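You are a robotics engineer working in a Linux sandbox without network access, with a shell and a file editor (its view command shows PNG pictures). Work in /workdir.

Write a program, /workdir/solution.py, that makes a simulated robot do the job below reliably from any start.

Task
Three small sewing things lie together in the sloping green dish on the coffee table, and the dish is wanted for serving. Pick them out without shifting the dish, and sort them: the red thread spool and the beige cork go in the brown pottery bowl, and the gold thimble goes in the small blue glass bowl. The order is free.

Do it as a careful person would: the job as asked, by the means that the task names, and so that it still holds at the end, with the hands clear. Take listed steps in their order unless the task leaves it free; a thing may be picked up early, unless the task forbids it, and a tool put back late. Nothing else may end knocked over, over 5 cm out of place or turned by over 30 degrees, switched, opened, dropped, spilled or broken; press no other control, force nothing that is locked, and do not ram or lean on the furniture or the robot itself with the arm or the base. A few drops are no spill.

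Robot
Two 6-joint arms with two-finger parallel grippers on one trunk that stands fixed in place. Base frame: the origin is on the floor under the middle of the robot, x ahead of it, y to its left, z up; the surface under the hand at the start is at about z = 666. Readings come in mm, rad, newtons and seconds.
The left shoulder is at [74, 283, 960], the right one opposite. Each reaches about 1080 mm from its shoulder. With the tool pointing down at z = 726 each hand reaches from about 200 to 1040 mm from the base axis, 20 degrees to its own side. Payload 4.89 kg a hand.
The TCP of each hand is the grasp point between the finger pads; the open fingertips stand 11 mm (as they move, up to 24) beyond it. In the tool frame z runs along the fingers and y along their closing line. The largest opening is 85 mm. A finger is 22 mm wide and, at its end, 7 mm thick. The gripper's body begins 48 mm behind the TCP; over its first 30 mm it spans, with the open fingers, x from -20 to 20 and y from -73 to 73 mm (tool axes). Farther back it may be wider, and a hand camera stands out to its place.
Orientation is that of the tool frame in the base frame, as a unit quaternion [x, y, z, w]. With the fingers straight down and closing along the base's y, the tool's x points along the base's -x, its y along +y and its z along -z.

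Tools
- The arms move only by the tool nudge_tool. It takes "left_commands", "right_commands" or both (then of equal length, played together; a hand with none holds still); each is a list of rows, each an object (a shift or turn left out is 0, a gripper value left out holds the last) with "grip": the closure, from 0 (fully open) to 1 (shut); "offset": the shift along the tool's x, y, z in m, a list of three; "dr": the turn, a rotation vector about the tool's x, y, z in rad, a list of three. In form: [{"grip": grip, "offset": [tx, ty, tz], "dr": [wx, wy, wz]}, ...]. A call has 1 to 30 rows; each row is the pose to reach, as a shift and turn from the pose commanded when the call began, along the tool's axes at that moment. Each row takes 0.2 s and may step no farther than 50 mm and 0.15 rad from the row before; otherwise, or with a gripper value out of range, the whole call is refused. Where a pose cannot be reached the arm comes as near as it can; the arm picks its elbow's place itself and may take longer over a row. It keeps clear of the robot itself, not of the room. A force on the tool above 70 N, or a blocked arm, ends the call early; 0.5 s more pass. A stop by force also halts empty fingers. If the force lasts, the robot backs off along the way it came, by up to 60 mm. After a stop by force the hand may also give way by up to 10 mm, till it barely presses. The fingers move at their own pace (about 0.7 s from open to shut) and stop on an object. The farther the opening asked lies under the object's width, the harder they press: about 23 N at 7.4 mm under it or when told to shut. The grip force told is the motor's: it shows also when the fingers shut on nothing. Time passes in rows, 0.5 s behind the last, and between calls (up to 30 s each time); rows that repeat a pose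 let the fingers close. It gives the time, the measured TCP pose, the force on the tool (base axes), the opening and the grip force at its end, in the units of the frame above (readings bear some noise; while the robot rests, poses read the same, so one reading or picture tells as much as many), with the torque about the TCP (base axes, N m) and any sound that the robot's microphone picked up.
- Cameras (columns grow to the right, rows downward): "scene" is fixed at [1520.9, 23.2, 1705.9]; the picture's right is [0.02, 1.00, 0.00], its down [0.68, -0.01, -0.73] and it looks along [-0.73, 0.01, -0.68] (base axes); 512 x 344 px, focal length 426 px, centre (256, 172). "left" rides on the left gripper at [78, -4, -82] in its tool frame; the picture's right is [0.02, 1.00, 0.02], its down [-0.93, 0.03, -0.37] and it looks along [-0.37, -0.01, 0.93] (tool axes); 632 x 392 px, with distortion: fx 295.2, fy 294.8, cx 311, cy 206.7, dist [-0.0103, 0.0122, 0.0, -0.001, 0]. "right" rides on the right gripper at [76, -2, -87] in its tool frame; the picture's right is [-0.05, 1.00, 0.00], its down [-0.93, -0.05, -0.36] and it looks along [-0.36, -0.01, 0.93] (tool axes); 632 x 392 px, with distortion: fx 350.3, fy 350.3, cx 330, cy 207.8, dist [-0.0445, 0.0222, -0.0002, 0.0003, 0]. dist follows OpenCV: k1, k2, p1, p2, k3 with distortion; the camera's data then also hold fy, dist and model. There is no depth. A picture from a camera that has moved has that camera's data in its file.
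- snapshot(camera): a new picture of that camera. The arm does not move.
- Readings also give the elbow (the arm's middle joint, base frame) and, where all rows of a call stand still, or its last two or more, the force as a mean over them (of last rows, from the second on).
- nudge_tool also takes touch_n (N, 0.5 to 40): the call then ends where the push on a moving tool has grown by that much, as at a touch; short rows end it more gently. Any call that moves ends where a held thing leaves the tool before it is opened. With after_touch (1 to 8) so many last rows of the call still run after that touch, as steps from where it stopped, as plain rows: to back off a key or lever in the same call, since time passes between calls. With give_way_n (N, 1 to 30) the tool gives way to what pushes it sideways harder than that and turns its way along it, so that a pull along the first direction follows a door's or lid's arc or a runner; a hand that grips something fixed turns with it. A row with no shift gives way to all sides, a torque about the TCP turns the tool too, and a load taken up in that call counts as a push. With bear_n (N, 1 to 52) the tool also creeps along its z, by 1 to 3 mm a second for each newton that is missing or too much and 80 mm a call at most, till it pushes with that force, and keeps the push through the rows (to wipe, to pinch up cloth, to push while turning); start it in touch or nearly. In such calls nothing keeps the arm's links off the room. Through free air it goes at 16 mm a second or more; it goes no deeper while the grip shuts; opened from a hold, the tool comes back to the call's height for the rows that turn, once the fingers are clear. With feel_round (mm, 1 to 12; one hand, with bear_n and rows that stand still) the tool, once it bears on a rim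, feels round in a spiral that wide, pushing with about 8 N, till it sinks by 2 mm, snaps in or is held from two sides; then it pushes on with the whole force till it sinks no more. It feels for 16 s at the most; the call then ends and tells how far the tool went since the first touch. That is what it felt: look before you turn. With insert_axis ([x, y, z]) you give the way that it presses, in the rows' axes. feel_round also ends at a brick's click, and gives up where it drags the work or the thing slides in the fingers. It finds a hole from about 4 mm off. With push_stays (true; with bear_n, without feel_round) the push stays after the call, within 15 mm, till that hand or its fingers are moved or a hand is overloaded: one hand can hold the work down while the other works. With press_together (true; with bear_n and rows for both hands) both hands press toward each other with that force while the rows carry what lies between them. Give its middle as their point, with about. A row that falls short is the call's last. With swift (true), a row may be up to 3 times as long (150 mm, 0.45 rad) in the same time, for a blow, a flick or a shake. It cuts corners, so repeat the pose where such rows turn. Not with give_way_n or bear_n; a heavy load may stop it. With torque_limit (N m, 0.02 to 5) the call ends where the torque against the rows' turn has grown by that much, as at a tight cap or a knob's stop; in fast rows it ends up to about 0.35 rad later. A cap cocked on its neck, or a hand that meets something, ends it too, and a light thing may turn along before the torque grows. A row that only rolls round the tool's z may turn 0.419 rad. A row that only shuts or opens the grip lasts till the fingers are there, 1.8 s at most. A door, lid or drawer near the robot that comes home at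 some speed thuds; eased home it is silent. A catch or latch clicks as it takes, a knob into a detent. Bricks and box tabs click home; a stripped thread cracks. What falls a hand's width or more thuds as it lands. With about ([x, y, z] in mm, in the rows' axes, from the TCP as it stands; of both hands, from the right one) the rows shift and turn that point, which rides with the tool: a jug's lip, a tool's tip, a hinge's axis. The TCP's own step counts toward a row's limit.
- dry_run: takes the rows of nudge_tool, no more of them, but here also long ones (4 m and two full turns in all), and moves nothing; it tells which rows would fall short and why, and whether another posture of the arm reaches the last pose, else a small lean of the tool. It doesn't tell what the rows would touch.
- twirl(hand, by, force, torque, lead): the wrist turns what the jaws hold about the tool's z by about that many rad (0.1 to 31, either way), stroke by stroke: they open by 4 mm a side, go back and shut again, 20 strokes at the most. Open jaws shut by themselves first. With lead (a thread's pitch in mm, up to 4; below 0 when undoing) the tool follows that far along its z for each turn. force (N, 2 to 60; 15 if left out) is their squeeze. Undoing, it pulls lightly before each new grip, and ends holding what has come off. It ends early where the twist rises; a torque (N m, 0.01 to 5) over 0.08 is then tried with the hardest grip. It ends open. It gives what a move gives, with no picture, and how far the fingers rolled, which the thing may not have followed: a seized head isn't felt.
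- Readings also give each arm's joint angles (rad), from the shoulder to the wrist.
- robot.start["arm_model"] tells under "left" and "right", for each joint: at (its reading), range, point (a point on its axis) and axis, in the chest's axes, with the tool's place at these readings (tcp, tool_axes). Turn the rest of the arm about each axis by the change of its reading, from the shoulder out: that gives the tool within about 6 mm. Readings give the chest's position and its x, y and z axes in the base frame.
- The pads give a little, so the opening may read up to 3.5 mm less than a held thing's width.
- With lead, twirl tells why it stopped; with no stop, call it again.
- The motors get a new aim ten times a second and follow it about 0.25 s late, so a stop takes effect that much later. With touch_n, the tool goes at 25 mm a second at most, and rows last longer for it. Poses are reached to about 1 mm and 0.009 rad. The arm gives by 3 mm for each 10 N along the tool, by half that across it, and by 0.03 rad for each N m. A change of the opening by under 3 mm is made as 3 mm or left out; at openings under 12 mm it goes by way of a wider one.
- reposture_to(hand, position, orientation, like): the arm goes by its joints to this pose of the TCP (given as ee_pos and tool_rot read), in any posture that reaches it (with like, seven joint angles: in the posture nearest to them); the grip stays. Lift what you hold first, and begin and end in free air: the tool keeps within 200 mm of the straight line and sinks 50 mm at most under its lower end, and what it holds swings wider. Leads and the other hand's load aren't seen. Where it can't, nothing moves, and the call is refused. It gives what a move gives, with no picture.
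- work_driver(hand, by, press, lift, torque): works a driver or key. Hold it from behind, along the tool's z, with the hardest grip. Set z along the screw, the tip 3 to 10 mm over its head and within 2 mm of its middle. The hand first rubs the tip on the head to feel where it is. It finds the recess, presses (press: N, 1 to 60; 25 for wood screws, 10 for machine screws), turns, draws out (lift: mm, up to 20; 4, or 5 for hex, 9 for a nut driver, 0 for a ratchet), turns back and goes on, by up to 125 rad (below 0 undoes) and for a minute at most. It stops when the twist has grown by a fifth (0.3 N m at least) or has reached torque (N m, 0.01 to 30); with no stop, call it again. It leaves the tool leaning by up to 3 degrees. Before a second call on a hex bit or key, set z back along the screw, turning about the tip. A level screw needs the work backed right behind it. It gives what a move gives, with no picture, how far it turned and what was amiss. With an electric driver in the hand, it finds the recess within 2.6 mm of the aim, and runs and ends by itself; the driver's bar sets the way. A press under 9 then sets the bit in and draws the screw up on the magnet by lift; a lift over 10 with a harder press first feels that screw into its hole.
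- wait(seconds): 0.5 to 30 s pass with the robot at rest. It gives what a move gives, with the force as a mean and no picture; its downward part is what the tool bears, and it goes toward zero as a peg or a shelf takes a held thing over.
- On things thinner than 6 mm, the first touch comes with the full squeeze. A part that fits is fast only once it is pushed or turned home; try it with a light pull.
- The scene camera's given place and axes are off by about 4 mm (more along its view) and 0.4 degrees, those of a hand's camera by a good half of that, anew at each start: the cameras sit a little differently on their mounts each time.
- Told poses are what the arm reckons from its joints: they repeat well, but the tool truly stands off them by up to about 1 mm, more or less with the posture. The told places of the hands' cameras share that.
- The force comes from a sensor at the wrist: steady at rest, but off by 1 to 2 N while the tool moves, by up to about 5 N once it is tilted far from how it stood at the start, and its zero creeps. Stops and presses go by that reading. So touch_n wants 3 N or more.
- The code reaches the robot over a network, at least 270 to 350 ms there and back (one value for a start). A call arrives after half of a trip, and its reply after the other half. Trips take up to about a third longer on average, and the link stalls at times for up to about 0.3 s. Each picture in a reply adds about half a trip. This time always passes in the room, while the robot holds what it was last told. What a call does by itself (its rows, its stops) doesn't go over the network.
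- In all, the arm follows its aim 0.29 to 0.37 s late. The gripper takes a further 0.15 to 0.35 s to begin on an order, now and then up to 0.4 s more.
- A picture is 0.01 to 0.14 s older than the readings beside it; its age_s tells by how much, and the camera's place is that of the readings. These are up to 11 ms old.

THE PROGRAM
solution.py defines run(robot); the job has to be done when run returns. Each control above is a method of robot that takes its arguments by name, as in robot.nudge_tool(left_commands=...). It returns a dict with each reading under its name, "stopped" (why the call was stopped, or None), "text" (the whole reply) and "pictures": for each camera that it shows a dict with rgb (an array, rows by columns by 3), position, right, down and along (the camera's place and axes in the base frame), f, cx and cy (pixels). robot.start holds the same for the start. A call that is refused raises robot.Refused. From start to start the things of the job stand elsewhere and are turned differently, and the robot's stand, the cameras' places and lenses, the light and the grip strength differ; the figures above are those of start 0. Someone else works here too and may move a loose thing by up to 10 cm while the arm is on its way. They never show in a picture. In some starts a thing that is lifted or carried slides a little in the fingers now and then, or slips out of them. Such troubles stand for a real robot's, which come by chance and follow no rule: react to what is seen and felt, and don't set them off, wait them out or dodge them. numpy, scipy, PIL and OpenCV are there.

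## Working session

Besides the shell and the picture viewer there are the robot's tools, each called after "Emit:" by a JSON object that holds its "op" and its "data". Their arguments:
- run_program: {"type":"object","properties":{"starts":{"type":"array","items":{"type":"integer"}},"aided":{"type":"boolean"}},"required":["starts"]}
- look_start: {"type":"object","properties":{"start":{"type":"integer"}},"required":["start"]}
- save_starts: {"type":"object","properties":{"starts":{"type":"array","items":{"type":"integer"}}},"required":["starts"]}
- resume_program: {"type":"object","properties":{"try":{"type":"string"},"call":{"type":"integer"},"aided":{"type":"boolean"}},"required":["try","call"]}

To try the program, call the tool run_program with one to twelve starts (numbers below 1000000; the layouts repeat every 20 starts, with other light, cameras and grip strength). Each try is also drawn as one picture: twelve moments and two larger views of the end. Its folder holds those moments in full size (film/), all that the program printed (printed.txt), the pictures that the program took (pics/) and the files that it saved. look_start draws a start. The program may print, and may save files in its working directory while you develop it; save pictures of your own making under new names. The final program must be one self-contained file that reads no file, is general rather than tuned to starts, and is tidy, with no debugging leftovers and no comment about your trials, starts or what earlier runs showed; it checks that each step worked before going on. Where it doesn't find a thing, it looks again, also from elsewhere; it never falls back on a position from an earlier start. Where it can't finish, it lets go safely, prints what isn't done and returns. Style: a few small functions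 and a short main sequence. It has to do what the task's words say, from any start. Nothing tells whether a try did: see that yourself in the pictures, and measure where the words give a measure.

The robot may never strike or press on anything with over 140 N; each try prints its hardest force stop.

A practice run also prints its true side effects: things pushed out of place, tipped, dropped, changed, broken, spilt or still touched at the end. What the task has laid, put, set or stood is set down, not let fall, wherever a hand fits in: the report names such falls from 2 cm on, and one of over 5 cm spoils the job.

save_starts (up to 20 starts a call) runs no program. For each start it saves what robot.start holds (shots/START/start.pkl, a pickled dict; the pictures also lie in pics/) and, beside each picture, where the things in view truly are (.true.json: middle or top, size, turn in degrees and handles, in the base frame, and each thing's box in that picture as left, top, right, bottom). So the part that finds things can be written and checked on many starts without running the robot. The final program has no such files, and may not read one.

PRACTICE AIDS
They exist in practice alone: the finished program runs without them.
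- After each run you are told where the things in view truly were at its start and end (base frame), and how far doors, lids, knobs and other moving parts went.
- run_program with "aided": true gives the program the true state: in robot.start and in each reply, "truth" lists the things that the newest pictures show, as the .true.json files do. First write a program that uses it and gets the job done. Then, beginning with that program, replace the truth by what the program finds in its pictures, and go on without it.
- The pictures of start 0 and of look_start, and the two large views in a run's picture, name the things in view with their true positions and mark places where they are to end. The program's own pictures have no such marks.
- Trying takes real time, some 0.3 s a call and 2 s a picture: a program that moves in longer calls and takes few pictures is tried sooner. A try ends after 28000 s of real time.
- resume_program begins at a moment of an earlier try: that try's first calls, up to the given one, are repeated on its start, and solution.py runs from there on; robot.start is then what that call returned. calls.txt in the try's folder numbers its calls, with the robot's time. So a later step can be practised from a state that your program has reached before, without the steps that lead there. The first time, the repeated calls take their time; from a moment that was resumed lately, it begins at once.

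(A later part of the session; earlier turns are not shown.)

```bash
cd /workdir && cat parts/a_head.py parts/b_view.py
```

```text
"""Sort the spool, the cork and the thimble out of the green dish into their bowls.

Lengths are in mm, angles in rad, places in the base frame. A pose of a hand is
(x, y, z, yaw, lean x, lean y): the lean is the way that the wrist is tipped from over the TCP.
"""
from contextlib import contextmanager
from dataclasses import dataclass, replace
from functools import lru_cache

import cv2
import numpy as np
from scipy import optimize
from scipy.spatial import cKDTree
from scipy.spatial.transform import Rotation

DISH, BROWN, BLUE = "green dish", "brown bowl", "blue bowl"
GOALS = {"spool": BROWN, "cork": BROWN, "thimble": BLUE}

SIDE = {"left": 1, "right": -1}
UP = np.array([0.0, 0.0, 1.0])
DOWN = Rotation.from_quat([0, 1, 0, 0])
OPEN = 85.0                # the widest opening
EMPTY = 9                  # fingers that are closer than this hold nothing
RELEASE = 8                # how much wider the fingers go to let a thing go
LIFT_OFF = 8               # how far a thing goes straight up first, so that it drags nothing along
SAFE_GAP = 18              # the least gap between an arm and an obstacle
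CAMERA = [(77, 0, -85)]    # about where a hand's camera rides, in the tool frame
SURVEY = [(620, 290, 1290), (590, 240, 1290), (650, 240, 1290)]
ATTEMPTS = 7

# A vessel's usual rim radius, and its inside as (radius, height) in parts of that radius.
VESSELS = {
    DISH: (105, [(0, 0.076), (0.29, 0.076), (0.36, 0.14), (0.63, 0.295), (0.82, 0.39), (1, 0.412)]),
    BROWN: (68, [(0, 0.093), (0.45, 0.093), (0.6, 0.245), (0.75, 0.36), (0.87, 0.6), (0.92, 0.92), (1, 0.92)]),
    BLUE: (43, [(0, 0.17), (0.42, 0.17), (0.6, 0.36), (0.69, 0.6), (0.7, 1.07), (0.8, 1.21), (1, 1.23)]),
}
# The usual height of the lamp shade's lower edge, and the lamp as (radius, height) in parts of that.
LAMP_HEIGHT = 222
LAMP_FOOT = [(0.3, 0), (0.5, 0.3), (0.4, 0.55), (0.15, 1)]
LAMP_SHADE = [(0.84, 1), (0.21, 1.97)]


class Trouble(Exception):
    """A step did not work."""


# ---------------------------------------------------------------- geometry

def unit(v):
    return v / (np.linalg.norm(v, axis=-1, keepdims=True) + 1e-12)


def grid(*axes):
    return np.stack(np.meshgrid(*axes, indexing="ij"), -1).reshape(-1, len(axes)).astype(float)


def ring(radius, count):
    angle = np.linspace(0, 2 * np.pi, count, endpoint=False)
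    return radius * np.c_[np.cos(angle), np.sin(angle), 0 * angle]


def lathe(profile, step):
    """Points, about a step apart, on the surface that a (radius, height) profile sweeps round z."""
    profile = np.asarray(profile, float)
    line = np.vstack([np.linspace(a, b, int(np.linalg.norm(b - a) / step) + 2) for a, b in zip(profile, profile[1:])])
    return np.vstack([ring(r, int(2 * np.pi * r / step) + 1) + h * UP for r, h in line])


def turn_of(poses):
    poses = np.asarray(poses)
    lean = Rotation.from_rotvec(poses[..., [5, 4, 3]] * [-1, 1, 0])
    return lean * Rotation.from_rotvec(poses[..., 3:4] * UP) * DOWN


def pose_of(reading, hand):
    turn = Rotation.from_quat(reading[hand + "_tool_rot"])
    back = turn.apply(-UP)
    lean = back[:2] / np.sinc(np.arccos(min(back[2], 1)) / np.pi)
    yaw = (Rotation.from_rotvec([lean[1], -lean[0], 0]) * turn * DOWN.inv()).as_rotvec()[2]
    joints = reading[hand + "_joint angles"]
    laps = np.round((SIDE[hand] * (joints[6] - joints[0]) - yaw) / (2 * np.pi))
    return np.r_[reading[hand + "_ee_pos"], yaw + 2 * np.pi * laps, lean]


def tip_reach(opening):
    """How far the fingertips stand beyond the TCP: they swing forward as they shut."""
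    return 11 + 0.92 * (np.sqrt(57 ** 2 - (opening / 2 - 4.7) ** 2) - 42.7)


def finger_boxes(opening):
    """The corners of the hand's convex parts in the tool frame: pads, knuckles and palm."""
    half, tip = opening / 2, tip_reach(opening)
    pad = np.vstack([grid([-11, 11], [half, half + 8], [tip]), grid([-11, 11], [half, half + 14], [tip - 38])])
    knuckle = np.vstack([grid([-19, 19], [half, half + 30], [tip - 38]), grid([-20, 20], [5, 73], [-75])])
    return [pad, pad * [1, -1, 1], knuckle, knuckle * [1, -1, 1], grid([-30, 30], [-40, 40], [-80, -58])]


# ---------------------------------------------------------------- pictures

def between(value, low, high, soft):
    """1 well inside low..high, 0 well outside, and a half on the bounds."""
    return np.clip(0.5 + np.minimum(value - low, high - value) / (2 * soft), 0, 1)


class View:
    """A hand camera's picture, freed of distortion and balanced so that the table is white."""

    def __init__(self, picture, pose, opening, mount):
        height, width = picture["rgb"].shape[:2]
        lens = np.array([[picture["f"], 0, picture["cx"] - 0.5],
                         [0, picture.get("fy", picture["f"]), picture["cy"] - 0.5], [0, 0, 1]])
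        bend = np.array(picture.get("dist", np.zeros(5)), float)
        maps = cv2.initUndistortRectifyMap(lens, bend, None, lens, (width, height), cv2.CV_32FC1)
        rgb = cv2.remap(picture["rgb"].astype(np.float32), *maps, cv2.INTER_LINEAR, borderMode=cv2.BORDER_REPLICATE)
        self.pose, self.eye = pose, picture["position"] + turn_of(pose).apply(mount)
        self.matrix = lens @ np.array([picture["right"], picture["down"], picture["along"]])
        self.free = cv2.remap(np.ones((height, width), np.float32), *maps, cv2.INTER_NEAREST)
        for box in finger_boxes(opening):
            self.free *= 1 - self.outline(pose[:3] + turn_of(pose).apply(box), 11)
        pale = rgb.min(2) * self.free
        low, high = np.percentile(pale[self.free > 0], [80, 95])
        self.rgb = rgb / np.median(rgb[(pale >= low) & (pale <= high)], axis=0)
        red, green, blue = np.log(cv2.GaussianBlur(self.rgb, (0, 0), 0.8) + 0.04).transpose(2, 0, 1)
        self.redness, self.yellowness, self.tint = red - green, green - blue, red - blue
        self.ground = 0     # per pixel, 1 where it has the colour of what the things lie on

    def project(self, points):
        p = (points - self.eye) @ self.matrix.T
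        return p[..., :2] / np.maximum(p[..., 2:], 1)

    def look_up(self, image, points, *layer):
        """The values of an image, or of a layer of it, where the points appear; 0 outside the picture."""
        columns, rows = np.moveaxis(self.project(points).round().astype(int), -1, 0)
        inside = (rows >= 0) & (rows < image.shape[0]) & (columns >= 0) & (columns < image.shape[1])
        return image[(rows * inside, columns * inside) + layer] * inside

    def rays(self, columns, rows):
        return np.stack([columns, rows, np.ones_like(rows)], -1) @ np.linalg.inv(self.matrix).T

    def level(self, z):
        """The homography from (x, y) at height z to the picture."""
        return self.matrix @ np.c_[np.eye(3)[:, :2], z * UP - self.eye]

    def warped(self, image, other, z):
        """An image that belongs to another view, as it appears in this one if it lies at height z."""
        return cv2.warpPerspective(image, self.level(z) @ np.linalg.inv(other.level(z)), self.free.shape[::-1])

    def outline(self, points, margin=0):
        """Per pixel, 1 within the convex outline of the points, widened by a margin in pixels."""
        mask, ahead = np.zeros_like(self.free), points[(points - self.eye) @ self.matrix[2] > 1]
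        if len(ahead):
            hull = cv2.convexHull(self.project(ahead).round().astype(np.int32))
            cv2.fillConvexPoly(mask, hull, 1)
            cv2.polylines(mask, [hull], True, 1, 2 * margin + 1)
        return mask

    def confine(self, vessel):
        """Makes the view blind to all but the vessel, and keeps its glaze from passing for a thing."""
        self.free *= self.outline(vessel.surface())
        glaze = np.median(self.redness[self.free > 0]) if self.free.any() else 0
        if vessel.name == DISH:
            self.ground = between(self.redness, -9, glaze + 0.08, 0.04) * between(self.yellowness, 0.5, 9, 0.1)
        elif vessel.name == BROWN:
            gleam = between(self.yellowness, -9, 0.17, 0.06) * (self.redness < glaze)
            self.ground = np.maximum(between(self.redness, 0.8 * glaze, glaze + 0.3, 0.06), gleam)

    def bare(self):
        """Per pixel, 1 where it shows nothing but the table."""
        white = (abs(self.redness) + abs(self.yellowness) < 0.22) & (self.rgb.mean(2) > 0.3)
        return cv2.erode(white * self.free, np.ones((5, 5)))

    def looks_like(self, vessel):
        """Per pixel, from 1 (the vessel's colour) to -1 (another colour); 0 where hidden."""
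        r, y = self.redness, self.yellowness
        if vessel == DISH:
            match = between(r, -0.55, 0.02, 0.05) * between(y, 0.4, 9, 0.1)
        elif vessel == BROWN:
            match = between(r, 0.2, 1.0, 0.05) * between(y, 0.05, 1.3, 0.05)
        else:
            match = between(y, -9, -0.3, 0.1)
        return (2 * match - 1) * self.free


def mount_error(views):
    """How far the camera sits off its told place (tool frame), from where it sees the open finger pads."""
    edges = [((11, 43.7, -25), (11, 43.7, 7), (0, 1, 0)), ((11, 50, -25), (11, 50, -12), (0, -1, 0)),
             ((11, 45, -26.5), (11, 49, -26.5), (0, 0, 1)), ((-11, 42.6, -15), (-11, 42.6, 6), (-2, 0, 0)),
             ((-7, 42.6, 11), (7, 42.6, 11), (0, 0, 2))]
    points = np.vstack([np.linspace(a, b, 8) * [1, side, 1] for a, b, _ in edges for side in (1, -1)])
    lighter = np.vstack([np.tile(way, (8, 1)) * [1, side, 1] for _, _, way in edges for side in (1, -1)])
    view, turn = views[0], turn_of(views[0].pose).as_matrix()
    grey = np.log(np.mean([other.rgb.mean(2) for other in views], axis=0) + 0.05)
    error = np.zeros(3)
    for step, blur in ((0.8, 1.5), (0.15, 1.0)):
        image = cv2.GaussianBlur(grey, (0, 0), blur)
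        tried = error + step * grid(*[range(-10, 11)] * 3)
        light, dark = (view.look_up(image, view.pose[:3] + (points + way * lighter - tried[:, None]) @ turn.T)
                       for way in (0.6, -0.6))
        error = tried[np.tanh(1.5 * (light - dark)).sum(1).argmax()]
    return error


# ---------------------------------------------------------------- the table and what stands on it

@dataclass
class Vessel:
    name: str
    foot: np.ndarray
    radius: float
    score: float

    def profile(self):
        return self.radius * np.array(VESSELS[self.name][1])

    def surface(self):
        return self.foot + lathe(self.profile(), 12)

    def top_at(self, points, margin=0):
        """The greatest height of the vessel, from its foot, within the margin round each point."""
        out = np.hypot(points[..., 0] - self.foot[0], points[..., 1] - self.foot[1])
        return np.interp(out + margin, *self.profile().T) * (out < self.radius + margin)

    def floor_at(self, points):
        """The height of the vessel below each point, from its foot; 0 beside it and under its flaring wall."""
        return self.top_at(points) * (points[..., 2] - self.foot[2] > self.top_at(points, -8) - 10)

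    def sighted(self, view):
        """The vessel where a new view shows it, and how far that is from where it was."""
        new = find_vessel(self.name, [view], self.foot, self.radius + 160, self.foot[2:], [self.radius], 2)
        return new, np.linalg.norm(new.foot - self.foot)


def find_vessel(name, views, middle, span, tables, radii, cell):
    """The place, table height and radius at which a disc of the vessel's colour stands out best."""
    size = int(2 * span / cell)
    corner = np.asarray(middle[:2]) - span
    to_world = np.array([[cell, 0, corner[0]], [0, cell, corner[1]], [0, 0, 1]])
    masks = [cv2.GaussianBlur(view.looks_like(name), (0, 0), 1) for view in views]
    rim = VESSELS[name][1][-1][1] * np.mean(radii)
    found = []
    for table in tables:
        plan = np.mean([cv2.warpPerspective(mask, view.level(table + rim) @ to_world, (size, size),
                                            flags=cv2.INTER_LINEAR | cv2.WARP_INVERSE_MAP)
                        for view, mask in zip(views, masks)], axis=0)
        for radius in radii:
            half = int(1.3 * radius / cell) + 1
            out = np.hypot(*np.mgrid[-half:half + 1, -half:half + 1]) * cell / radius - 1
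            inner = between(out, -9, 0, cell / radius / 2) * np.clip(1 + out / 0.7, 0, 1)
            outer = between(out, 0, 9, cell / radius / 2) * np.clip(1 - out / 0.3, 0, 1)
            match = cv2.filter2D(plan, -1, inner / inner.sum() - outer / outer.sum(), borderType=cv2.BORDER_CONSTANT)
            _, score, _, spot = cv2.minMaxLoc(match)
            found.append(Vessel(name, np.r_[corner + cell * np.array(spot), table], radius, score / 2))
    return max(found, key=lambda vessel: vessel.score)


def find_vessels(views):
    """The three vessels in views from high above; the dish, as the largest, gives the table's height."""
    sizes = VESSELS[DISH][0] * np.array([0.92, 1, 1.08])
    dish = find_vessel(DISH, views, (650, 0), 560, np.arange(500, 780, 12), sizes, 5)
    dish = find_vessel(DISH, views, dish.foot, 170, dish.foot[2] + np.arange(-14, 15, 2), dish.radius + np.arange(-6, 7, 1.5), 2)
    bowls = [find_vessel(name, views, (650, 0), 560, dish.foot[2:], VESSELS[name][0] * np.arange(0.86, 1.15, 0.02), 2)
             for name in (BROWN, BLUE)]
    for vessel in [dish] + bowls:
        if vessel.score < 0.2:
            raise Trouble(f"the {vessel.name} is not to be seen")
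    return {vessel.name: vessel for vessel in [dish] + bowls}


def stereo_cloud(views):
    """The points on which three pictures from neighbouring places agree."""
    def mean(image):
        return cv2.blur(image, (7, 7))

    main = views[-1]
    greys = [cv2.GaussianBlur(np.log(view.rgb.mean(2) + 0.05), (0, 0), 0.7) for view in views]
    a, mean_a = greys[-1], mean(greys[-1])
    heights = main.eye[2] - 1 / np.linspace(1 / 1500, 1 / 230, 110)
    scores = np.ones((len(heights),) + a.shape, np.float32)
    for score, z in zip(scores, heights):
        for view, grey in zip(views[:-1], greys):
            b, free = main.warped(grey, view, z), main.warped(view.free, view, z)
            mean_b = mean(b)
            spread = mean(a * a + b * b) - mean_a ** 2 - mean_b ** 2 + 0.1 * (mean_a - mean_b) ** 2 + 3e-4
            np.minimum(score, free * 2 * (mean(a * b) - mean_a * mean_b) / spread, out=score)
    best = np.where(scores.max(0) * main.free > 0.7, scores.argmax(0), -1).astype(np.int16)
    cv2.filterSpeckles(best, -1, 50, 1)
    rows, columns = np.nonzero(best >= 0)
    rays = main.rays(columns, rows)
    return main.eye + rays * ((heights[best[rows, columns]] - main.eye[2]) / rays[:, 2])[:, None]


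def shade_gap(points, x, y, size):
    """How far points, with z counted from the table, lie from a lamp shade."""
    a, b = size * np.array(LAMP_SHADE)
    p = np.c_[np.hypot(points[:, 0] - x, points[:, 1] - y), points[:, 2]] - a
    return np.linalg.norm(p - np.clip(p @ (b - a) / np.sum((b - a) ** 2), 0, 1)[:, None] * (b - a), axis=1)


def find_lamp(cloud, table, size):
    """The axis and size of the shade that fits the high points."""
    high = cloud[(cloud[:, 2] > table + 0.9 * size) & (cloud[:, 0] > 220)] - table * UP
    high = np.unique(np.round(high / 8), axis=0) * 8
    if len(high) < 150:
        raise Trouble("the lamp is not to be seen")
    guess = min(grid(np.arange(300, 1250, 25), np.arange(-650, 651, 25)),
                key=lambda p: np.minimum(shade_gap(high[::5], *p, size), 30).sum())
    return np.r_[optimize.least_squares(lambda p: shade_gap(high, *p, size), guess, loss="cauchy", f_scale=6).x, size]


def find_posts(cloud, table, lamp):
    """Places and heights of the slim, tall things beside the lamp, such as a candlestick."""
    points = cloud[(cloud[:, 2] > table + 100) & (cloud[:, 2] < table + 260) & (cloud[:, 0] > 240)] - table * UP
    points = points[(shade_gap(points, *lamp) > 30) & (np.linalg.norm(points[:, :2] - lamp[:2], axis=1) > 0.6 * lamp[2])]
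    posts = []
    while len(points):
        crowd = cKDTree(points[:, :2]).query_ball_point(points[:, :2], 18, return_length=True)
        if crowd.max() < 150:
            break
        apart = np.linalg.norm(points[:, :2] - points[crowd.argmax(), :2], axis=1)
        posts.append(np.r_[np.median(points[apart < 30, :2], axis=0), np.percentile(points[apart < 30, 2], 90)])
        points = points[apart > 50]
    return posts
```

```bash
cd /workdir && cat parts/c_things.py parts/d_arm.py
```

```text
# ---------------------------------------------------------------- the small things

# Each thing's usual diameter and length, and its outline: (radius, height, material up to the next point).
THINGS = {
    "spool": (28.5, 43, [(0, -1, "wood"), (1, -1, "wood"), (0.94, -0.8, "thread"), (0.94, 0.8, "wood"), (1, 1, "wood"), (0, 1, "")]),
    "cork": (26.5, 28.5, [(0, -1, "cork"), (1, -1, "cork"), (0.78, 1, "cork"), (0, 1, "")]),
    "thimble": (19, 23, [(0, -1, "gold"), (1, -1, "gold"), (0.78, 0.7, "gold"), (0.45, 1, "gold"), (0, 1, "")]),
}
MATERIALS = ["thread", "wood", "cork", "gold"]


@dataclass
class Thing:
    name: str
    centre: np.ndarray
    axis: np.ndarray
    diameter: float
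    length: float
    score: float

    def surface(self):
        return skin(self.name, np.r_[self.centre, self.axis, self.diameter, self.length][None])[0][0]

    def distance(self, points):
        """The signed distance of points from the cylinder round the thing."""
        along = (points - self.centre) @ self.axis
        across = np.linalg.norm(points - self.centre - along[..., None] * self.axis, axis=-1)
        a, b = abs(along) - self.length / 2, across - self.diameter / 2
        return np.hypot(np.maximum(a, 0), np.maximum(b, 0)) + np.minimum(np.maximum(a, b), 0)


def room(points, others):
    """For each set of points, its least distance from the other things."""
    return np.min([other.distance(points).min(1) for other in others] + [np.full(len(points), 20.0)], axis=0)


@lru_cache
def patches(name):
    """Small patches of a thing of radius and half length 1: places, normals times areas, materials."""
    places, normals, materials = [], [], []
    outline = THINGS[name][2]
    for (r0, h0, material), (r1, h1, _) in zip(outline, outline[1:]):
        bands = int(4.5 * np.hypot(r1 - r0, h1 - h0)) + 1
        for part in (np.arange(bands) + 0.5) / bands:
            r, h = r0 + part * (r1 - r0), h0 + part * (h1 - h0)
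            spokes = Rotation.from_rotvec(len(places) * UP).apply(ring(1, int(22 * r) + 3))
            places.append(r * spokes + h * UP)
            normals.append(((h1 - h0) * spokes - (r1 - r0) * UP) * 2 * np.pi * r / len(spokes) / bands)
            materials += [MATERIALS.index(material)] * len(spokes)
    return np.vstack(places), np.vstack(normals), np.array(materials)


def skin(name, guesses):
    """The patches' places and area normals for each guess (centre, axis, diameter, length)."""
    places, normals, _ = patches(name)
    axis = unit(guesses[:, 3:6])
    side = unit(np.cross(axis, [0.5, 0.3, 0.8]))
    frames = np.stack([side, np.cross(axis, side), axis], axis=1)
    size = guesses[:, None, [6, 6, 7]] / 2
    return guesses[:, None, :3] + (places * size) @ frames, (normals * size.prod(2, keepdims=True) / size) @ frames


def material_maps(view, others):
    """Per material and pixel, from 1 (its colour) to -1; 0 where the hand or another thing is."""
    r, y = view.redness, view.yellowness
    thread = between(r, 0.75, 9, 0.15)
    warm = between(r, -0.05, 0.75, 0.07) * between(view.tint, 0.16, 9, 0.1)
    wood = np.maximum(warm * (1 - 0.6 * between(y, 0.9, 9, 0.15)), 0.6 * between(view.rgb.min(2), 0.8, 9, 0.1))
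    cork = warm * (1 - 0.8 * between(y - np.minimum(r, 0.35), 0.52, 9, 0.1))
    gold = np.minimum(np.interp(r, [-0.22, -0.08, 0.08, 0.2, 0.4, 0.7, 1], [0.1, 0.5, 0.85, 1, 1.5, 1.5, 0.5]),
                      np.interp(y, [-0.3, 0.1, 0.4, 0.7], [0.1, 0.5, 0.7, 1.5]))
    free = np.prod([view.free] + [1 - view.outline(other.surface()) for other in others], axis=0)
    maps = np.dstack([(2 * match * (1 - view.ground) - 1) * free for match in (thread, wood, cork, gold)])
    return cv2.GaussianBlur(maps, (0, 0), 1.2)


def agreement(places, normals, materials, views, maps):
    """The area, per view, over which each guess covers its own colours, less that over which it does not."""
    total = 0
    for view, evidence in zip(views, maps):
        facing = np.maximum(np.sum(normals * unit(view.eye - places), axis=2), 0)
        total += np.sum(facing * view.look_up(evidence, places, materials), axis=1)
    return total / len(views)


def fit_thing(name, views, others, seeds, scene):
    """The pose and size in which the thing, resting on its floor, explains the views best."""
    def merit(guesses):
        places, normals = skin(name, guesses)
        hover = (places[:, ::2, 2] - scene.floor_at(places[:, ::2])).min(1)
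        height = guesses[:, 2] - scene.floor_at(guesses[:, :3]) - hover
        odd_size = np.sum(((guesses[:, 6:] - usual) / slack) ** 2, axis=1)
        seen = agreement(places, normals, patches(name)[2], views, maps) / usual.prod()
        unlikely = np.log1p((hover / 3) ** 2) + np.log1p((np.minimum(room(places[:, ::4], others), 0) / 3) ** 2)
        return seen - 0.008 * odd_size - 0.04 * unlikely - 0.12 * (height / usual[1] - 0.4)

    rng = np.random.default_rng(1)
    usual = scene.scale * np.array(THINGS[name][:2])
    slack = usual * (0.06 if name == "thimble" else 0.02)
    maps = [material_maps(view, others) for view in views]
    votes = sum(view.look_up(cv2.blur(np.maximum(evidence[..., patches(name)[2].min()], 0), (17, 17)), seeds).clip(0) ** 0.5
                for view, evidence in zip(views, maps))
    guesses = np.c_[seeds[rng.choice(np.argsort(-votes)[:40], 400)], unit(rng.normal(size=(400, 3))), np.tile(usual, (400, 1))]
    best = guesses[np.argsort(-merit(guesses))]
    for count, spread, flip in ((12, 1, False), (4, 0.5, True), (1, 0.25, True), (1, 0.1, False)):
        best = np.vstack([best[:count]] + flip * [best[:count] * [1, 1, 1, -1, -1, -1, 1, 1]])
        for _ in range(7):
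            steps = rng.normal(size=(120 // len(best), len(best), 8)) * np.r_[2.5, 2.5, 2.5, 0.3, 0.3, 0.3, slack]
            steps *= np.linspace(0, 1.5 * spread, len(steps))[:, None, None]
            merits = merit((best + steps).reshape(-1, 8)).reshape(steps.shape[:2])
            best = best + steps[merits.argmax(0), range(len(best))]
            best[:, 3:6] = unit(best[:, 3:6])
        best = best[np.argsort(-merits.max(0))]
    return Thing(name, best[0, :3], best[0, 3:6], *best[0, 6:], merits.max())


def fit_things(names, views, seeds, scene):
    """Those of the named things that the views show near the seed places."""
    found = {}
    for name in names * 2 if len(names) > 1 else names:
        found.pop(name, None)
        thing = fit_thing(name, views, list(found.values()), seeds, scene)
        if thing.score > 0.18:
            found[name] = thing
    return list(found.values())


def still_there(thing, others, view):
    """Whether a new view shows the thing where it was found."""
    shifts = grid(range(-16, 17, 2), range(-16, 17, 2), [0])
    guesses = np.c_[thing.centre + shifts, np.tile(np.r_[thing.axis, thing.diameter, thing.length], (len(shifts), 1))]
    nearer = [other for other in others if np.linalg.norm(other.centre - view.eye) < np.linalg.norm(thing.centre - view.eye)]
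    seen = agreement(*skin(thing.name, guesses), patches(thing.name)[2], [view], [material_maps(view, nearer)])
    return seen[np.linalg.norm(shifts, axis=1) < 4].max() > max(0.85 * seen.max(), 0)


# ---------------------------------------------------------------- the arms

# Balls (x, y, z, radius) that cover a hand, in the tool frame: wrist, camera, box, knuckles, fingers.
HAND = np.array([(0, 0, z, 44) for z in range(-270, -89, 20)]
                + [(80, 0, -92, 28), (50, 0, -108, 20), (-42, 0, -78, 28), (-42, 0, -100, 28)]
                + [(0, side * y, z, r) for side in (1, -1)
                   for y, z, r in ((25, -65, 28), (50, -60, 28), (50, -35, 26), (46, -5, 18), (15, 8, 20))], float)


def arm_balls(hand, poses):
    """Balls that cover the arm at each pose (centres, radii), and whether the joints allow the pose."""
    side, turns = SIDE[hand], turn_of(poses).as_matrix()
    base, axis = np.array([60, 420 * side, 960]), turns[:, :, 2]
    wrist = poses[:, :3] - 242 * axis
    x, y, _ = (wrist - base).T
    heading = np.arctan2(y, x) + side * np.arcsin(134 / np.maximum(np.hypot(x, y), 134))
    out = np.c_[np.cos(heading), np.sin(heading), 0 * heading]
    inward = side * np.cross(out, UP)
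    link = unit(side * np.cross(inward, axis))
    cuff = wrist - 100 * link - 134 * inward
    far, high = np.sum((cuff - base) * out, axis=1), cuff[:, 2] - base[2]
    span = np.hypot(far, high)
    rise = np.arctan2(high, far) + np.arccos(np.clip((425 ** 2 - 392 ** 2 + span ** 2) / (850 * span), -1, 1))
    elbow = base + 425 * (np.cos(rise)[:, None] * out + np.sin(rise)[:, None] * UP)
    twist = np.arctan2(-np.sum(turns[:, :, 1] * link, axis=1), -np.sum(turns[:, :, 0] * link, axis=1))
    allowed = (span < 811) & (far > 170) & (abs(twist) < 2.9) & (abs(poses[:, 3] - heading - twist) < 1.5)
    links = [(base + 138 * inward, elbow + 138 * inward, 6, 65), (elbow, cuff + 7 * inward, 12, 50),
             (cuff - 15 * inward, cuff + 134 * inward, 5, 48), (wrist - 120 * link, wrist, 5, 46)]
    centres = [np.linspace(a, b, count, axis=1) for a, b, count, _ in links]
    centres.append(poses[:, None, :3] + HAND[:, :3] @ turns.transpose(0, 2, 1))
    radii = np.concatenate([[radius] * count for _, _, count, radius in links] + [HAND[:, 3]])
    return np.concatenate(centres, axis=1), radii, allowed


def steps(a, b, shift, turn):
    """The poses after a up to b, no farther apart than the given shift and turn."""
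    count = int(max(np.linalg.norm((b - a)[:3]) / shift, np.linalg.norm((b - a)[3:]) / turn)) + 1
    return np.linspace(a, b, count + 1)[1:]


def backed(poses, distance):
    """The poses drawn back along the tool's axis."""
    result = np.array(poses, float)
    result[..., :3] -= turn_of(poses).apply(UP) * np.asarray(distance)[..., None]
    return result


def attitudes(yaw_step, pitches, rolls):
    """Poses at the origin, leaning by each pitch (about the closing line) and roll, in degrees."""
    yaw, pitch, roll = np.radians(grid(np.arange(-220, 221, yaw_step), pitches, rolls)).T
    lean = (pitch + 1j * roll) * np.exp(1j * yaw)
    return np.c_[np.zeros((len(yaw), 3)), yaw, lean.real, lean.imag]


class Arms:
    """The robot's controls in terms of poses."""

    def __init__(self, robot):
        self.robot, self.reading = robot, robot.start
        self.mount = {}      # each camera's offset from its told place
        self.held = None     # the thing in the fingers, in the tool frame
        self.left_at = {}    # where each thing was when it last left the fingers

    def pose(self, hand):
        return pose_of(self.reading, hand)

    def opening(self, hand):
        return self.reading[hand + "_opening"]

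    def rows(self, hand, path):
        here = self.pose(hand)
        inverse = turn_of(here).inv()
        return [{"offset": (inverse.apply(pose[:3] - here[:3]) / 1000).tolist(),
                 "dr": (inverse * turn_of(pose)).as_rotvec().tolist()} for pose in path]

    def move(self, hand, goals, shift=30, turn=0.12, **options):
        """Goes straight from goal to goal; gives the reason if it was stopped."""
        stations = [self.pose(hand)] + list(goals)
        path = np.vstack([steps(a, b, shift, turn) for a, b in zip(stations, stations[1:])])
        for part in np.array_split(path, (len(path) + 29) // 30):
            self.reading = self.robot.nudge_tool(**{hand + "_commands": self.rows(hand, part)}, **options)
            if self.reading["stopped"]: note("stopped", self.reading["stopped"], self.opening(hand), self.reading[hand + "_wrist_force"])
            if self.held and self.opening(hand) < EMPTY:
                raise Trouble(f"the {self.part_with(hand)} has slipped out of the fingers")
            if self.reading["stopped"]:
                break
        return self.reading["stopped"]

    def go(self, hand, goals, shift=30):
        """A move through free air, which has to arrive."""
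        stopped = self.move(hand, goals, shift)
        if stopped or np.linalg.norm((self.pose(hand) - goals[-1])[:3]) > 8:
            raise Trouble(f"the {hand} hand did not get where it was sent: {stopped}")

    def grip(self, hand, opening):
        self.reading = self.robot.nudge_tool(**{hand + "_commands": [{"grip": float(np.clip(1 - opening / OPEN, 0, 1))}] * 2})

    def take_over(self, hand, thing):
        pose = self.pose(hand)
        inverse = turn_of(pose).inv()
        self.held = replace(thing, centre=inverse.apply(thing.centre - pose[:3]) * [1, 0, 1], axis=inverse.apply(thing.axis))

    def part_with(self, hand):
        pose, name = self.pose(hand), self.held.name
        self.left_at[name], self.held = pose[:3] + turn_of(pose).apply(self.held.centre), None
        return name

    def picture(self, hand):
        return self.robot.snapshot(camera=hand)["pictures"][hand], self.pose(hand), self.opening(hand)

    def look(self, hand):
        view = View(*self.picture(hand), self.mount[hand])
        if self.held:
            view.free *= 1 - view.outline(view.pose[:3] + turn_of(view.pose).apply(self.held.surface()), 11)
        return view
```

```bash
cd /workdir && cat parts/e_scene.py parts/f_job.py
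```

```text
# ---------------------------------------------------------------- the scene and the ways through it

def survey_pose(hand, station=-1):
    x, y, z = SURVEY[station]
    return np.array([x, SIDE[hand] * y, z, -SIDE[hand] * np.pi / 2, 0, 0])


class Scene:
    """What has been seen: the table, the vessels, the things, and what the arms have to keep off."""

    def __init__(self, views, vessels):
        self.first_views, self.vessels, self.things = views, vessels, {}
        cloud = np.vstack([stereo_cloud(views[k:k + len(SURVEY)]) for k in range(0, len(views), len(SURVEY))])
        lamp = find_lamp(cloud, self.table, LAMP_HEIGHT * self.scale)
        shapes = [(lamp, lamp[2] * np.array(LAMP_FOOT + LAMP_SHADE))]
        shapes += [(post, [(50, 15), (22, 40), (25, post[2])]) for post in find_posts(cloud, self.table, lamp)]
        fixed = [grid([100, 150], np.arange(-520, 521, 15), [770, 800])]     # the robot's own crossbar
        fixed += [lathe(shape, 8) + np.r_[at[:2], self.table] for at, shape in shapes]
        parked = lathe([(20, -25), (100, 40), (100, 300)], 15)
        self.obstacles = {hand: cKDTree(np.vstack(fixed + [parked + survey_pose(hand)[:3] * [1, -1, 1]])) for hand in SIDE}
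        note("scene", self.table, self.scale, [np.round(at).tolist() for at, _ in shapes], list(self.vessels.values()))

    @property
    def table(self):
        return self.vessels[DISH].foot[2]

    @property
    def scale(self):
        return self.vessels[DISH].radius / VESSELS[DISH][0]

    def holder(self, point):
        """The name of the vessel that a point is in or over, if there is one."""
        return next((name for name, vessel in self.vessels.items() if vessel.floor_at(point)), None)

    def things_in(self, holder):
        return [thing for thing in self.things.values() if self.holder(thing.centre) == holder]

    def is_sorted(self, name):
        return any(thing.name == name for thing in self.things_in(GOALS[name]))

    def prepared(self, view, holder):
        """A view made ready to find things in a vessel, or on the part of the table that was bare at first."""
        if holder:
            view.confine(self.vessels[holder])
            return view
        bare = [view.warped(old.bare(), old, self.table) for old in self.first_views]
        for vessel in self.vessels.values():
            bare.append(view.outline(vessel.foot + ring(vessel.radius + 10, 30)))
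            view.free *= 1 - view.outline(vessel.surface(), 5)
        view.free *= np.max(bare, axis=0)
        view.ground = between(view.tint - np.average(view.tint, weights=view.free + 1e-6), -9, 0.17, 0.07)
        return view

    def strays(self, views):
        """The places where a new survey shows a warm colour and the first one showed the bare table."""
        points = grid(np.arange(200, 1200, 5), np.arange(-750, 751, 5), [self.table + 10])
        votes = 0
        for old, new in zip(self.first_views, views):
            warmer = between(new.tint - new.warped(old.tint, old, self.table), 0.2, 9, 0.08)
            news = warmer * new.free * new.warped(old.bare(), old, self.table)
            votes += new.look_up(cv2.blur(news, (7, 7)), points)
        for _ in range(3):
            spot = points[votes.argmax()]
            note("stray", spot, votes.max())
            if votes.max() > 0.15:
                yield spot
            votes[np.linalg.norm(points - spot, axis=1) < 70] = 0

    def floor_at(self, points):
        middle = points.reshape(-1, 3).mean(0)
        near = [vessel for vessel in self.vessels.values() if np.linalg.norm(middle - vessel.foot) < vessel.radius + 180]
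        return self.table + sum(vessel.floor_at(points) for vessel in near)

    def clearance(self, hand, poses):
        """The gap between the arm and the obstacles at each pose, up to 60; -99 if out of reach."""
        centres, radii, allowed = arm_balls(hand, poses)
        allowed &= carried(poses, CAMERA)[:, 0, 2] > self.table + 60
        gaps = np.full(len(poses), -99.0)
        gaps[allowed] = (self.obstacles[hand].query(centres[allowed], distance_upper_bound=125)[0] - radii).min(1)
        return np.minimum(gaps, 60)

    def raised(self, poses):
        """The poses drawn back to the height at which a held thing passes over the bowls."""
        lack = np.maximum(self.table + 135 - poses[..., 2], 0)
        return backed(poses, lack / np.cos(np.linalg.norm(poses[..., 4:], axis=-1)))

    def access(self, hand, poses):
        """The least clearance on the way down to each pose."""
        return np.min([self.clearance(hand, stage) for stage in np.linspace(poses, self.raised(poses), 4)], axis=0)

    def ease(self, hand, place):
        """The share of the attitudes in which the hand can bring its fingertips to a place."""
        poses = attitudes(30, range(-36, 37, 18), range(-20, 21, 20))
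        poses[:, :3] = *place[:2], self.table + 20
        return np.mean(self.access(hand, backed(poses, 24)) > SAFE_GAP)

    def route(self, hand, start, goal):
        """Stations from start to goal that keep off the obstacles."""
        def gap(stations):
            path = np.vstack([steps(a, b, 20, 0.15) for a, b in zip([start] + stations, stations)])
            return self.clearance(hand, path).min()

        wanted = min(self.clearance(hand, np.array([start, goal])).min() - 4, 35)
        shifts = np.random.default_rng(0).normal(size=(300, 6)) * [100, 100, 100, 0.6, 0.15, 0.15] * np.linspace(0, 2, 300)[:, None]
        shifts[:, 2] = abs(shifts[:, 2])
        for shift in shifts:
            aside = shift * [1, 1, 1, 0, 0, 0]
            for stations in ([(start + goal) / 2 + shift, goal], [start + aside, goal + aside, goal]):
                if gap(stations) >= wanted:
                    return stations
        raise Trouble(f"there is no free way for the {hand} arm")


# ---------------------------------------------------------------- planning a grasp and a set-down

def hand_points(opening):
    """Points along the edges of the pads, the knuckles, the camera and the gripper's body, in the tool frame."""
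    half, tip = opening / 2, tip_reach(opening)
    points = [grid([-11, -4, 4, 11], [half, half + 7.5], [tip, tip - 8, tip - 17])]
    for wide, out, back in ((11, 0, 28), (11, 11, 28), (11, 15, 35), (14, 21, 41), (14, 28, 47), (20, 34, 55), (20, 39, 68)):
        points.append(grid([-wide, 0, wide], [half + out], [tip - back]))
    points = np.vstack(points + [grid([-66, -50, -35, 35, 55, 75, 95], [20], [-76])])
    return np.vstack([points, points * [1, -1, 1]])


def carried(poses, points):
    """Points of the tool frame as they stand at each pose."""
    return poses[:, None, :3] + points @ turn_of(poses).as_matrix().transpose(0, 2, 1)


def posture_merit(scene, hand, poses, now):
    """Favours poses that are far from the obstacles, upright and little turned from the present one."""
    gaps = scene.access(hand, poses)
    merit = 0.25 * np.minimum(gaps - 30, 0) - 4 * np.linalg.norm(poses[:, 4:], axis=1) - 0.3 * abs(poses[:, 3] - now[3])
    return np.where(gaps > SAFE_GAP, merit, -np.inf)


def plan_grasp(scene, hand, now, thing, others, tried):
    """The pose, opening and width of the grasp that holds the thing best and leaves the fingers most room."""
    poses = attitudes(10, range(-42, 43, 6), range(-24, 25, 8))
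    poses[:, :3] = thing.centre
    axes = turn_of(poses).inv().apply(thing.axis)
    endwise = abs(axes[:, 1]) > 0.7
    slant = abs(np.arcsin(np.minimum(abs(axes[:, 1]), 1)) - endwise * np.pi / 2)
    basis = np.where(slant < 0.26, posture_merit(scene, hand, backed(poses, 15), now) - 15 * slant, -np.inf)
    basis -= sum(3 * np.cos(poses[:, 3] - pose[3]) ** 8 for pose in tried) + 0.5 * endwise
    best = (-np.inf,)
    for width, kind in ((thing.diameter, ~endwise), (thing.length, endwise)):
        kind = kind & (basis > basis.max() - 9)
        contact = np.linspace(-0.4, 0.25, 5)[:, None, None] * thing.length * axes[kind]
        for gap, depth, aside in grid([3, 5, 8], [0, 1.5, 3, 4.5, 6.5, 9, 13], [-5, 0, 5]) if kind.any() else []:
            grasps = poses[kind]
            grasps[:, :3] -= turn_of(grasps).apply([aside, 0, tip_reach(width) - depth])
            points = carried(grasps, np.vstack([hand_points(width + 2 * gap), hand_points(width)]))
            over_floor = (points[..., 2] - scene.floor_at(points + LIFT_OFF * UP)).min(1)
            on_pad = np.minimum(depth - contact[..., 2], 26 - 2 * abs(aside + contact[..., 0]))
            merit = (basis[kind] + 3 * np.minimum(over_floor, 1) + 1.5 * np.minimum(room(points, others), 3.5)
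                     + 1.5 * np.log(gap) + 6 * np.log(2 + np.clip(on_pad, -1, 14)).mean(0) - 0.15 * abs(aside))
            if merit.max() > best[0]:
                best = merit.max(), grasps[merit.argmax()], width + 2 * gap, width
                k = merit.argmax(); info = gap, depth, aside, over_floor[k], room(points, others)[k], np.degrees(slant[kind][k]) + 100 * endwise[kind][k], scene.access(hand, grasps[k:k + 1])[0]  # note
    if best[0] == -np.inf:
        raise Trouble(f"the {hand} hand cannot get at the {thing.name}")
    note("grasp", hand, thing.name, *best, "gap depth aside floor room slant access", np.array(info))
    return best[1:]


def plan_set_down(scene, hand, now, held, opening, vessel):
    """The pose at which the held thing (given in the tool frame) rests in the vessel, with room to let go."""
    others = scene.things_in(vessel.name)
    swept = np.vstack([held.surface()[::stride] - back * UP for back, stride in ((0, 3), (20, 7), (40, 7))])
    poses = attitudes(20, range(-42, 43, 7), range(-30, 31, 10))
    poses[:, :3] = vessel.foot + 25 * UP - turn_of(poses).apply(held.centre)
    askew = abs(np.sin(2 * np.arccos(np.clip(turn_of(poses).apply(held.axis)[:, 2], -1, 1))))
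    off_centre = 0.24 * vessel.radius * (list(GOALS.values()).count(vessel.name) > 1 + len(others))
    best = (-np.inf,)
    for spot in np.vstack([ring(share * vessel.radius, 12 if share else 1) for share in (0, 0.12, 0.24, 0.33, 0.44, 0.55)]):
        tried = poses + np.r_[spot, 0, 0, 0]
        points = carried(tried, np.vstack([swept, hand_points(opening + RELEASE)]))
        sink = (points[..., 2] - scene.table - vessel.top_at(points, 2)).min(1)
        tried[:, 2] -= sink
        points[..., 2] -= sink[:, None]
        fall = points[:, :len(swept), 2].min(1) - scene.floor_at(vessel.foot)
        merit = np.interp(room(points, others), [-15, 1, 4], [-70, -4, 0]) - 0.7 * fall - 2 * askew - 0.3 * abs(np.linalg.norm(spot) - off_centre)
        good = merit > max(best[0], -45)
        if good.any():
            merit = merit[good] + posture_merit(scene, hand, tried[good], now)
            if merit.max() > best[0]:
                k = merit.argmax(); info = spot, fall[good][k], room(points, others)[good][k], askew[good][k]  # note
                best = merit.max(), tried[good][merit.argmax()]
    if best[0] == -np.inf:
        raise Trouble(f"the {hand} hand cannot get into the {vessel.name}")
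    note("set", *best, "spot fall free askew", np.hstack(info))
    return best[1]


# ---------------------------------------------------------------- looking

def survey(arms, shift=0):
    """Lifts both hands high over the table and takes three pictures with each."""
    views = []
    for hand in SIDE:
        high = arms.pose(hand)
        high[2] = SURVEY[0][2]
        arms.go(hand, [high], shift=45)
        arms.grip(hand, OPEN)
        pictures = []
        for station in range(len(SURVEY)):
            arms.go(hand, [survey_pose(hand, station) + np.r_[shift, np.zeros(5)]], shift=45)
            pictures.append(arms.picture(hand))
        if hand not in arms.mount:
            arms.mount[hand] = mount_error([View(*picture, np.zeros(3)) for picture in pictures])
        views += [View(*picture, arms.mount[hand]) for picture in pictures]
    return views


def find_scene(arms):
    """Surveys the table, and again from other places if something is not seen."""
    views = []
    for shift in (0, -140, 70):
        with reported(arms):
            views += survey(arms, shift)
            return Scene(views, find_vessels(views[-2 * len(SURVEY):]))
    raise Trouble("the table is not as the task tells")


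def travel(arms, scene, hand, goal):
    """Brings a hand to a pose at or above the carrying height."""
    lift(arms, scene, hand)
    arms.go(hand, scene.route(hand, arms.pose(hand), goal), shift=22 if arms.held else 35)


def lift(arms, scene, hand):
    raised = scene.raised(arms.pose(hand))
    if arms.pose(hand)[2] < raised[2] - 5:
        arms.go(hand, [raised], shift=8)


def park(arms, scene, hands):
    for hand in hands:
        if np.linalg.norm(arms.pose(hand) - survey_pose(hand)) > 10:
            travel(arms, scene, hand, survey_pose(hand))


def choose_hand(arms, scene, source, goal):
    """The hand that best reaches both places; the other one is parked."""
    def merit(hand):
        at_work = arms.pose(hand)[2] < SURVEY[0][2] - 50
        return scene.ease(hand, source) * min(scene.ease(hand, goal) + 1e-4, 0.15) * (1 + 0.4 * at_work)

    idle, hand = sorted(SIDE, key=merit)
    park(arms, scene, [idle])
    return hand


def look_at(arms, scene, hand, target, count, spread=0.65, distance=110):
    """Views of a place: one from as straight above as can be, the others from ways a spread apart."""
    poses = attitudes(20, range(-36, 37, 12), range(-24, 25, 12))
    poses[:, :3] = target + 20 * UP - turn_of(poses).apply([15, 0, distance])
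    poses = scene.raised(poses)
    gaps = scene.clearance(hand, poses)
    if gaps.max() <= SAFE_GAP:
        raise Trouble(f"the {hand} hand cannot get to where it has to look")
    poses, gaps = poses[gaps > SAFE_GAP], gaps[gaps > SAFE_GAP]
    ways = unit(carried(poses, CAMERA)[:, 0] - target)
    rays = target + 15 * UP + np.arange(10, 70, 10)[:, None, None] * ways
    blocked = sum(np.mean(rays[..., 2] < scene.table + vessel.top_at(rays, 8), axis=0) for vessel in scene.vessels.values())
    views, worth = [], -np.maximum(np.arccos(ways[:, 2]), 0.2)
    for _ in range(count):
        turning = np.linalg.norm((poses - arms.pose(hand))[:, 3:], axis=1)
        travel(arms, scene, hand, poses[np.argmax(worth - 2 * blocked - 0.06 * turning + 0.01 * np.minimum(gaps, 35))])
        views.append(arms.look(hand))
        apart = np.min([np.linalg.norm(ways - unit(view.eye - target), axis=1) for view in views], axis=0)
        worth = np.minimum(apart, spread) - np.maximum(np.arccos(ways[:, 2]), spread)
    return views


def update_vessel(scene, name, views):
    """Measures a vessel anew; tells whether it is plainly seen where it was expected."""
    old = scene.vessels[name]
    new, shift = old.sighted(views[-1])
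    if shift < 20:
        tables = scene.table + np.arange(-12, 13) if name == DISH and len(views) > 2 else [scene.table]
        new = find_vessel(name, views, new.foot, 1.4 * old.radius, tables, old.radius + np.arange(-3, 4), 1.2)
    note("vessel", new, "shift", shift)
    if new.score > 0.3:
        scene.vessels[name] = new
        for vessel in scene.vessels.values():
            vessel.foot[2] = scene.table
    return new.score > 0.3 and shift < 20


def look_into(arms, scene, hand, name):
    """Views into a vessel, following it if it has been moved."""
    count, spread = (3, 0.65) if name == DISH else (2, 0.28)
    for _ in range(3):
        views = look_at(arms, scene, hand, scene.vessels[name].foot, count, spread)
        if update_vessel(scene, name, views):
            return views
        update_vessel(scene, name, look_at(arms, scene, hand, scene.vessels[name].foot, 1, distance=230))
    raise Trouble(f"the {name} is not to be seen")


def inspect(arms, scene, hand, place):
    """Finds out which things lie at a place, and how."""
    holder = scene.holder(place)
    expected = scene.things_in(holder)
    if holder:
        views = look_into(arms, scene, hand, holder)
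        place, radius = scene.vessels[holder].foot, scene.vessels[holder].radius - 15
    else:
        views, radius = look_at(arms, scene, hand, np.r_[place[:2], scene.table], 3), 90
    seeds = grid(*[np.arange(-100, 101, 4)] * 2, np.arange(8, 70, 4)) + np.r_[place[:2], scene.table]
    seeds = seeds[(np.linalg.norm((seeds - place)[:, :2], axis=1) < radius) & (abs(seeds[:, 2] - scene.floor_at(seeds) - 22) < 16)]
    for thing in expected:
        del scene.things[thing.name]
    missing = [name for name in THINGS if name not in scene.things and not (arms.held and arms.held.name == name)]
    found = fit_things(missing, [scene.prepared(view, holder) for view in views], seeds, scene)
    scene.things.update({thing.name: thing for thing in found if scene.holder(thing.centre) == holder})
    note("inspect", holder, place, missing, keep=(holder, place, missing, len(views)))
    for name in missing: note("found", scene.things.get(name, "NO " + name))


def likely_places(arms, scene, name):
    """Where to look for a thing: where it was last, where the table has changed, and in each vessel."""
    yield scene.things[name].centre if name in scene.things else arms.left_at.get(name, scene.vessels[DISH].foot)
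    park(arms, scene, SIDE)
    yield from scene.strays(survey(arms))
    for vessel in VESSELS:
        yield scene.vessels[vessel].foot


def locate(arms, scene, name):
    """Looks till the thing is found, and gives the hand that has seen it."""
    for place in likely_places(arms, scene, name):
        with reported(arms):
            hand = choose_hand(arms, scene, place, scene.vessels[GOALS[name]].foot)
            inspect(arms, scene, hand, place)
            if name in scene.things:
                return hand
    return None


# ---------------------------------------------------------------- handling

def lower(arms, hand, pose):
    """Feels its way down to a pose; gives how far short of it the hand has stopped."""
    if not arms.move(hand, [backed(pose, 40)], shift=4, touch_n=5):
        arms.move(hand, [pose], shift=1.5, touch_n=4)
    note("lowered", (pose - arms.pose(hand))[:3], bool(arms.reading["stopped"]))
    return (pose - arms.pose(hand))[:3] @ turn_of(pose).apply(UP)


def pick(arms, scene, hand, name, tried):
    thing = scene.things[name]
    others = [other for other in scene.things.values() if other is not thing]
    pose, opening, width = plan_grasp(scene, hand, arms.pose(hand), thing, others, tried)
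    travel(arms, scene, hand, scene.raised(pose))
    arms.grip(hand, opening)
    if not still_there(thing, others, scene.prepared(arms.look(hand), scene.holder(thing.centre))):
        raise Trouble(f"the {name} is not where it was")
    tried.append(pose)
    if lower(arms, hand, pose) > 4:
        raise Trouble(f"the fingers met something on the way to the {name}")
    if arms.reading["stopped"]:
        arms.go(hand, [backed(arms.pose(hand), 2)])
    arms.grip(hand, 0)
    del scene.things[name]
    note("gripped", arms.opening(hand), width, arms.reading[hand + "_wrist_force"], arms.reading[hand + "_grasp_force"])
    if not max(EMPTY, 0.55 * width) < arms.opening(hand) < width + 5:
        arms.grip(hand, opening)
        raise Trouble(f"the fingers did not close on the {name}")
    arms.take_over(hand, thing)
    arms.go(hand, [arms.pose(hand) + np.r_[LIFT_OFF * UP, 0, 0, 0]], shift=4)
    lift(arms, scene, hand)


def release(arms, scene, hand):
    note("release", arms.opening(hand))
    arms.grip(hand, arms.opening(hand) + RELEASE)
    arms.part_with(hand)
    lift(arms, scene, hand)


def confirm(arms, hand, vessel, tolerance):
    new, shift = vessel.sighted(arms.look(hand))
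    note("confirm", shift, new.score)
    if shift > tolerance:
        raise Trouble(f"the {vessel.name} is not where it was")


def set_down(arms, scene, hand, goal, leeway):
    inspect(arms, scene, hand, scene.vessels[goal].foot)
    pose = plan_set_down(scene, hand, arms.pose(hand), arms.held, arms.opening(hand), scene.vessels[goal])
    travel(arms, scene, hand, scene.raised(pose))
    confirm(arms, hand, scene.vessels[goal], 7)
    if lower(arms, hand, backed(pose, -2)) > leeway:
        raise Trouble(f"something is in the way in the {goal}")
    confirm(arms, hand, scene.vessels[goal], 30)
    release(arms, scene, hand)


def put_back(arms, scene, hand, pose):
    travel(arms, scene, hand, scene.raised(pose))
    lower(arms, hand, pose)
    release(arms, scene, hand)


# ---------------------------------------------------------------- the job

@contextmanager
def reported(arms):
    """Tells of a step that went wrong, and lets the job go on."""
    try:
        yield
    except (Trouble, arms.robot.Refused) as trouble:
        note("TROUBLE", trouble)
        print("Trouble:", trouble)


def sort_thing(arms, scene, name):
    """Works till the thing is seen in its bowl, and tells whether it is."""
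    tried = []
    for attempt in range(ATTEMPTS):
        with reported(arms):
            if not arms.held:
                hand = locate(arms, scene, name)
                if not hand or scene.is_sorted(name):
                    return bool(hand)
                pick(arms, scene, hand, name, tried)
            set_down(arms, scene, hand, GOALS[name], leeway=16 if attempt < 3 else 32)
    if arms.held:
        put_back(arms, scene, hand, tried[-1])
    return False


def run(robot):
    arms, done = Arms(robot), dict.fromkeys(GOALS, False)
    with reported(arms):
        scene = find_scene(arms)
        for name in 2 * list(GOALS):     # the second round checks the first and makes up for it
            done[name] = sort_thing(arms, scene, name)
        park(arms, scene, SIDE)
    for name, goal in GOALS.items():
        print(f"The {name} is in the {goal}." if done[name] else f"Not done: the {name} was not seen in the {goal}.")
```

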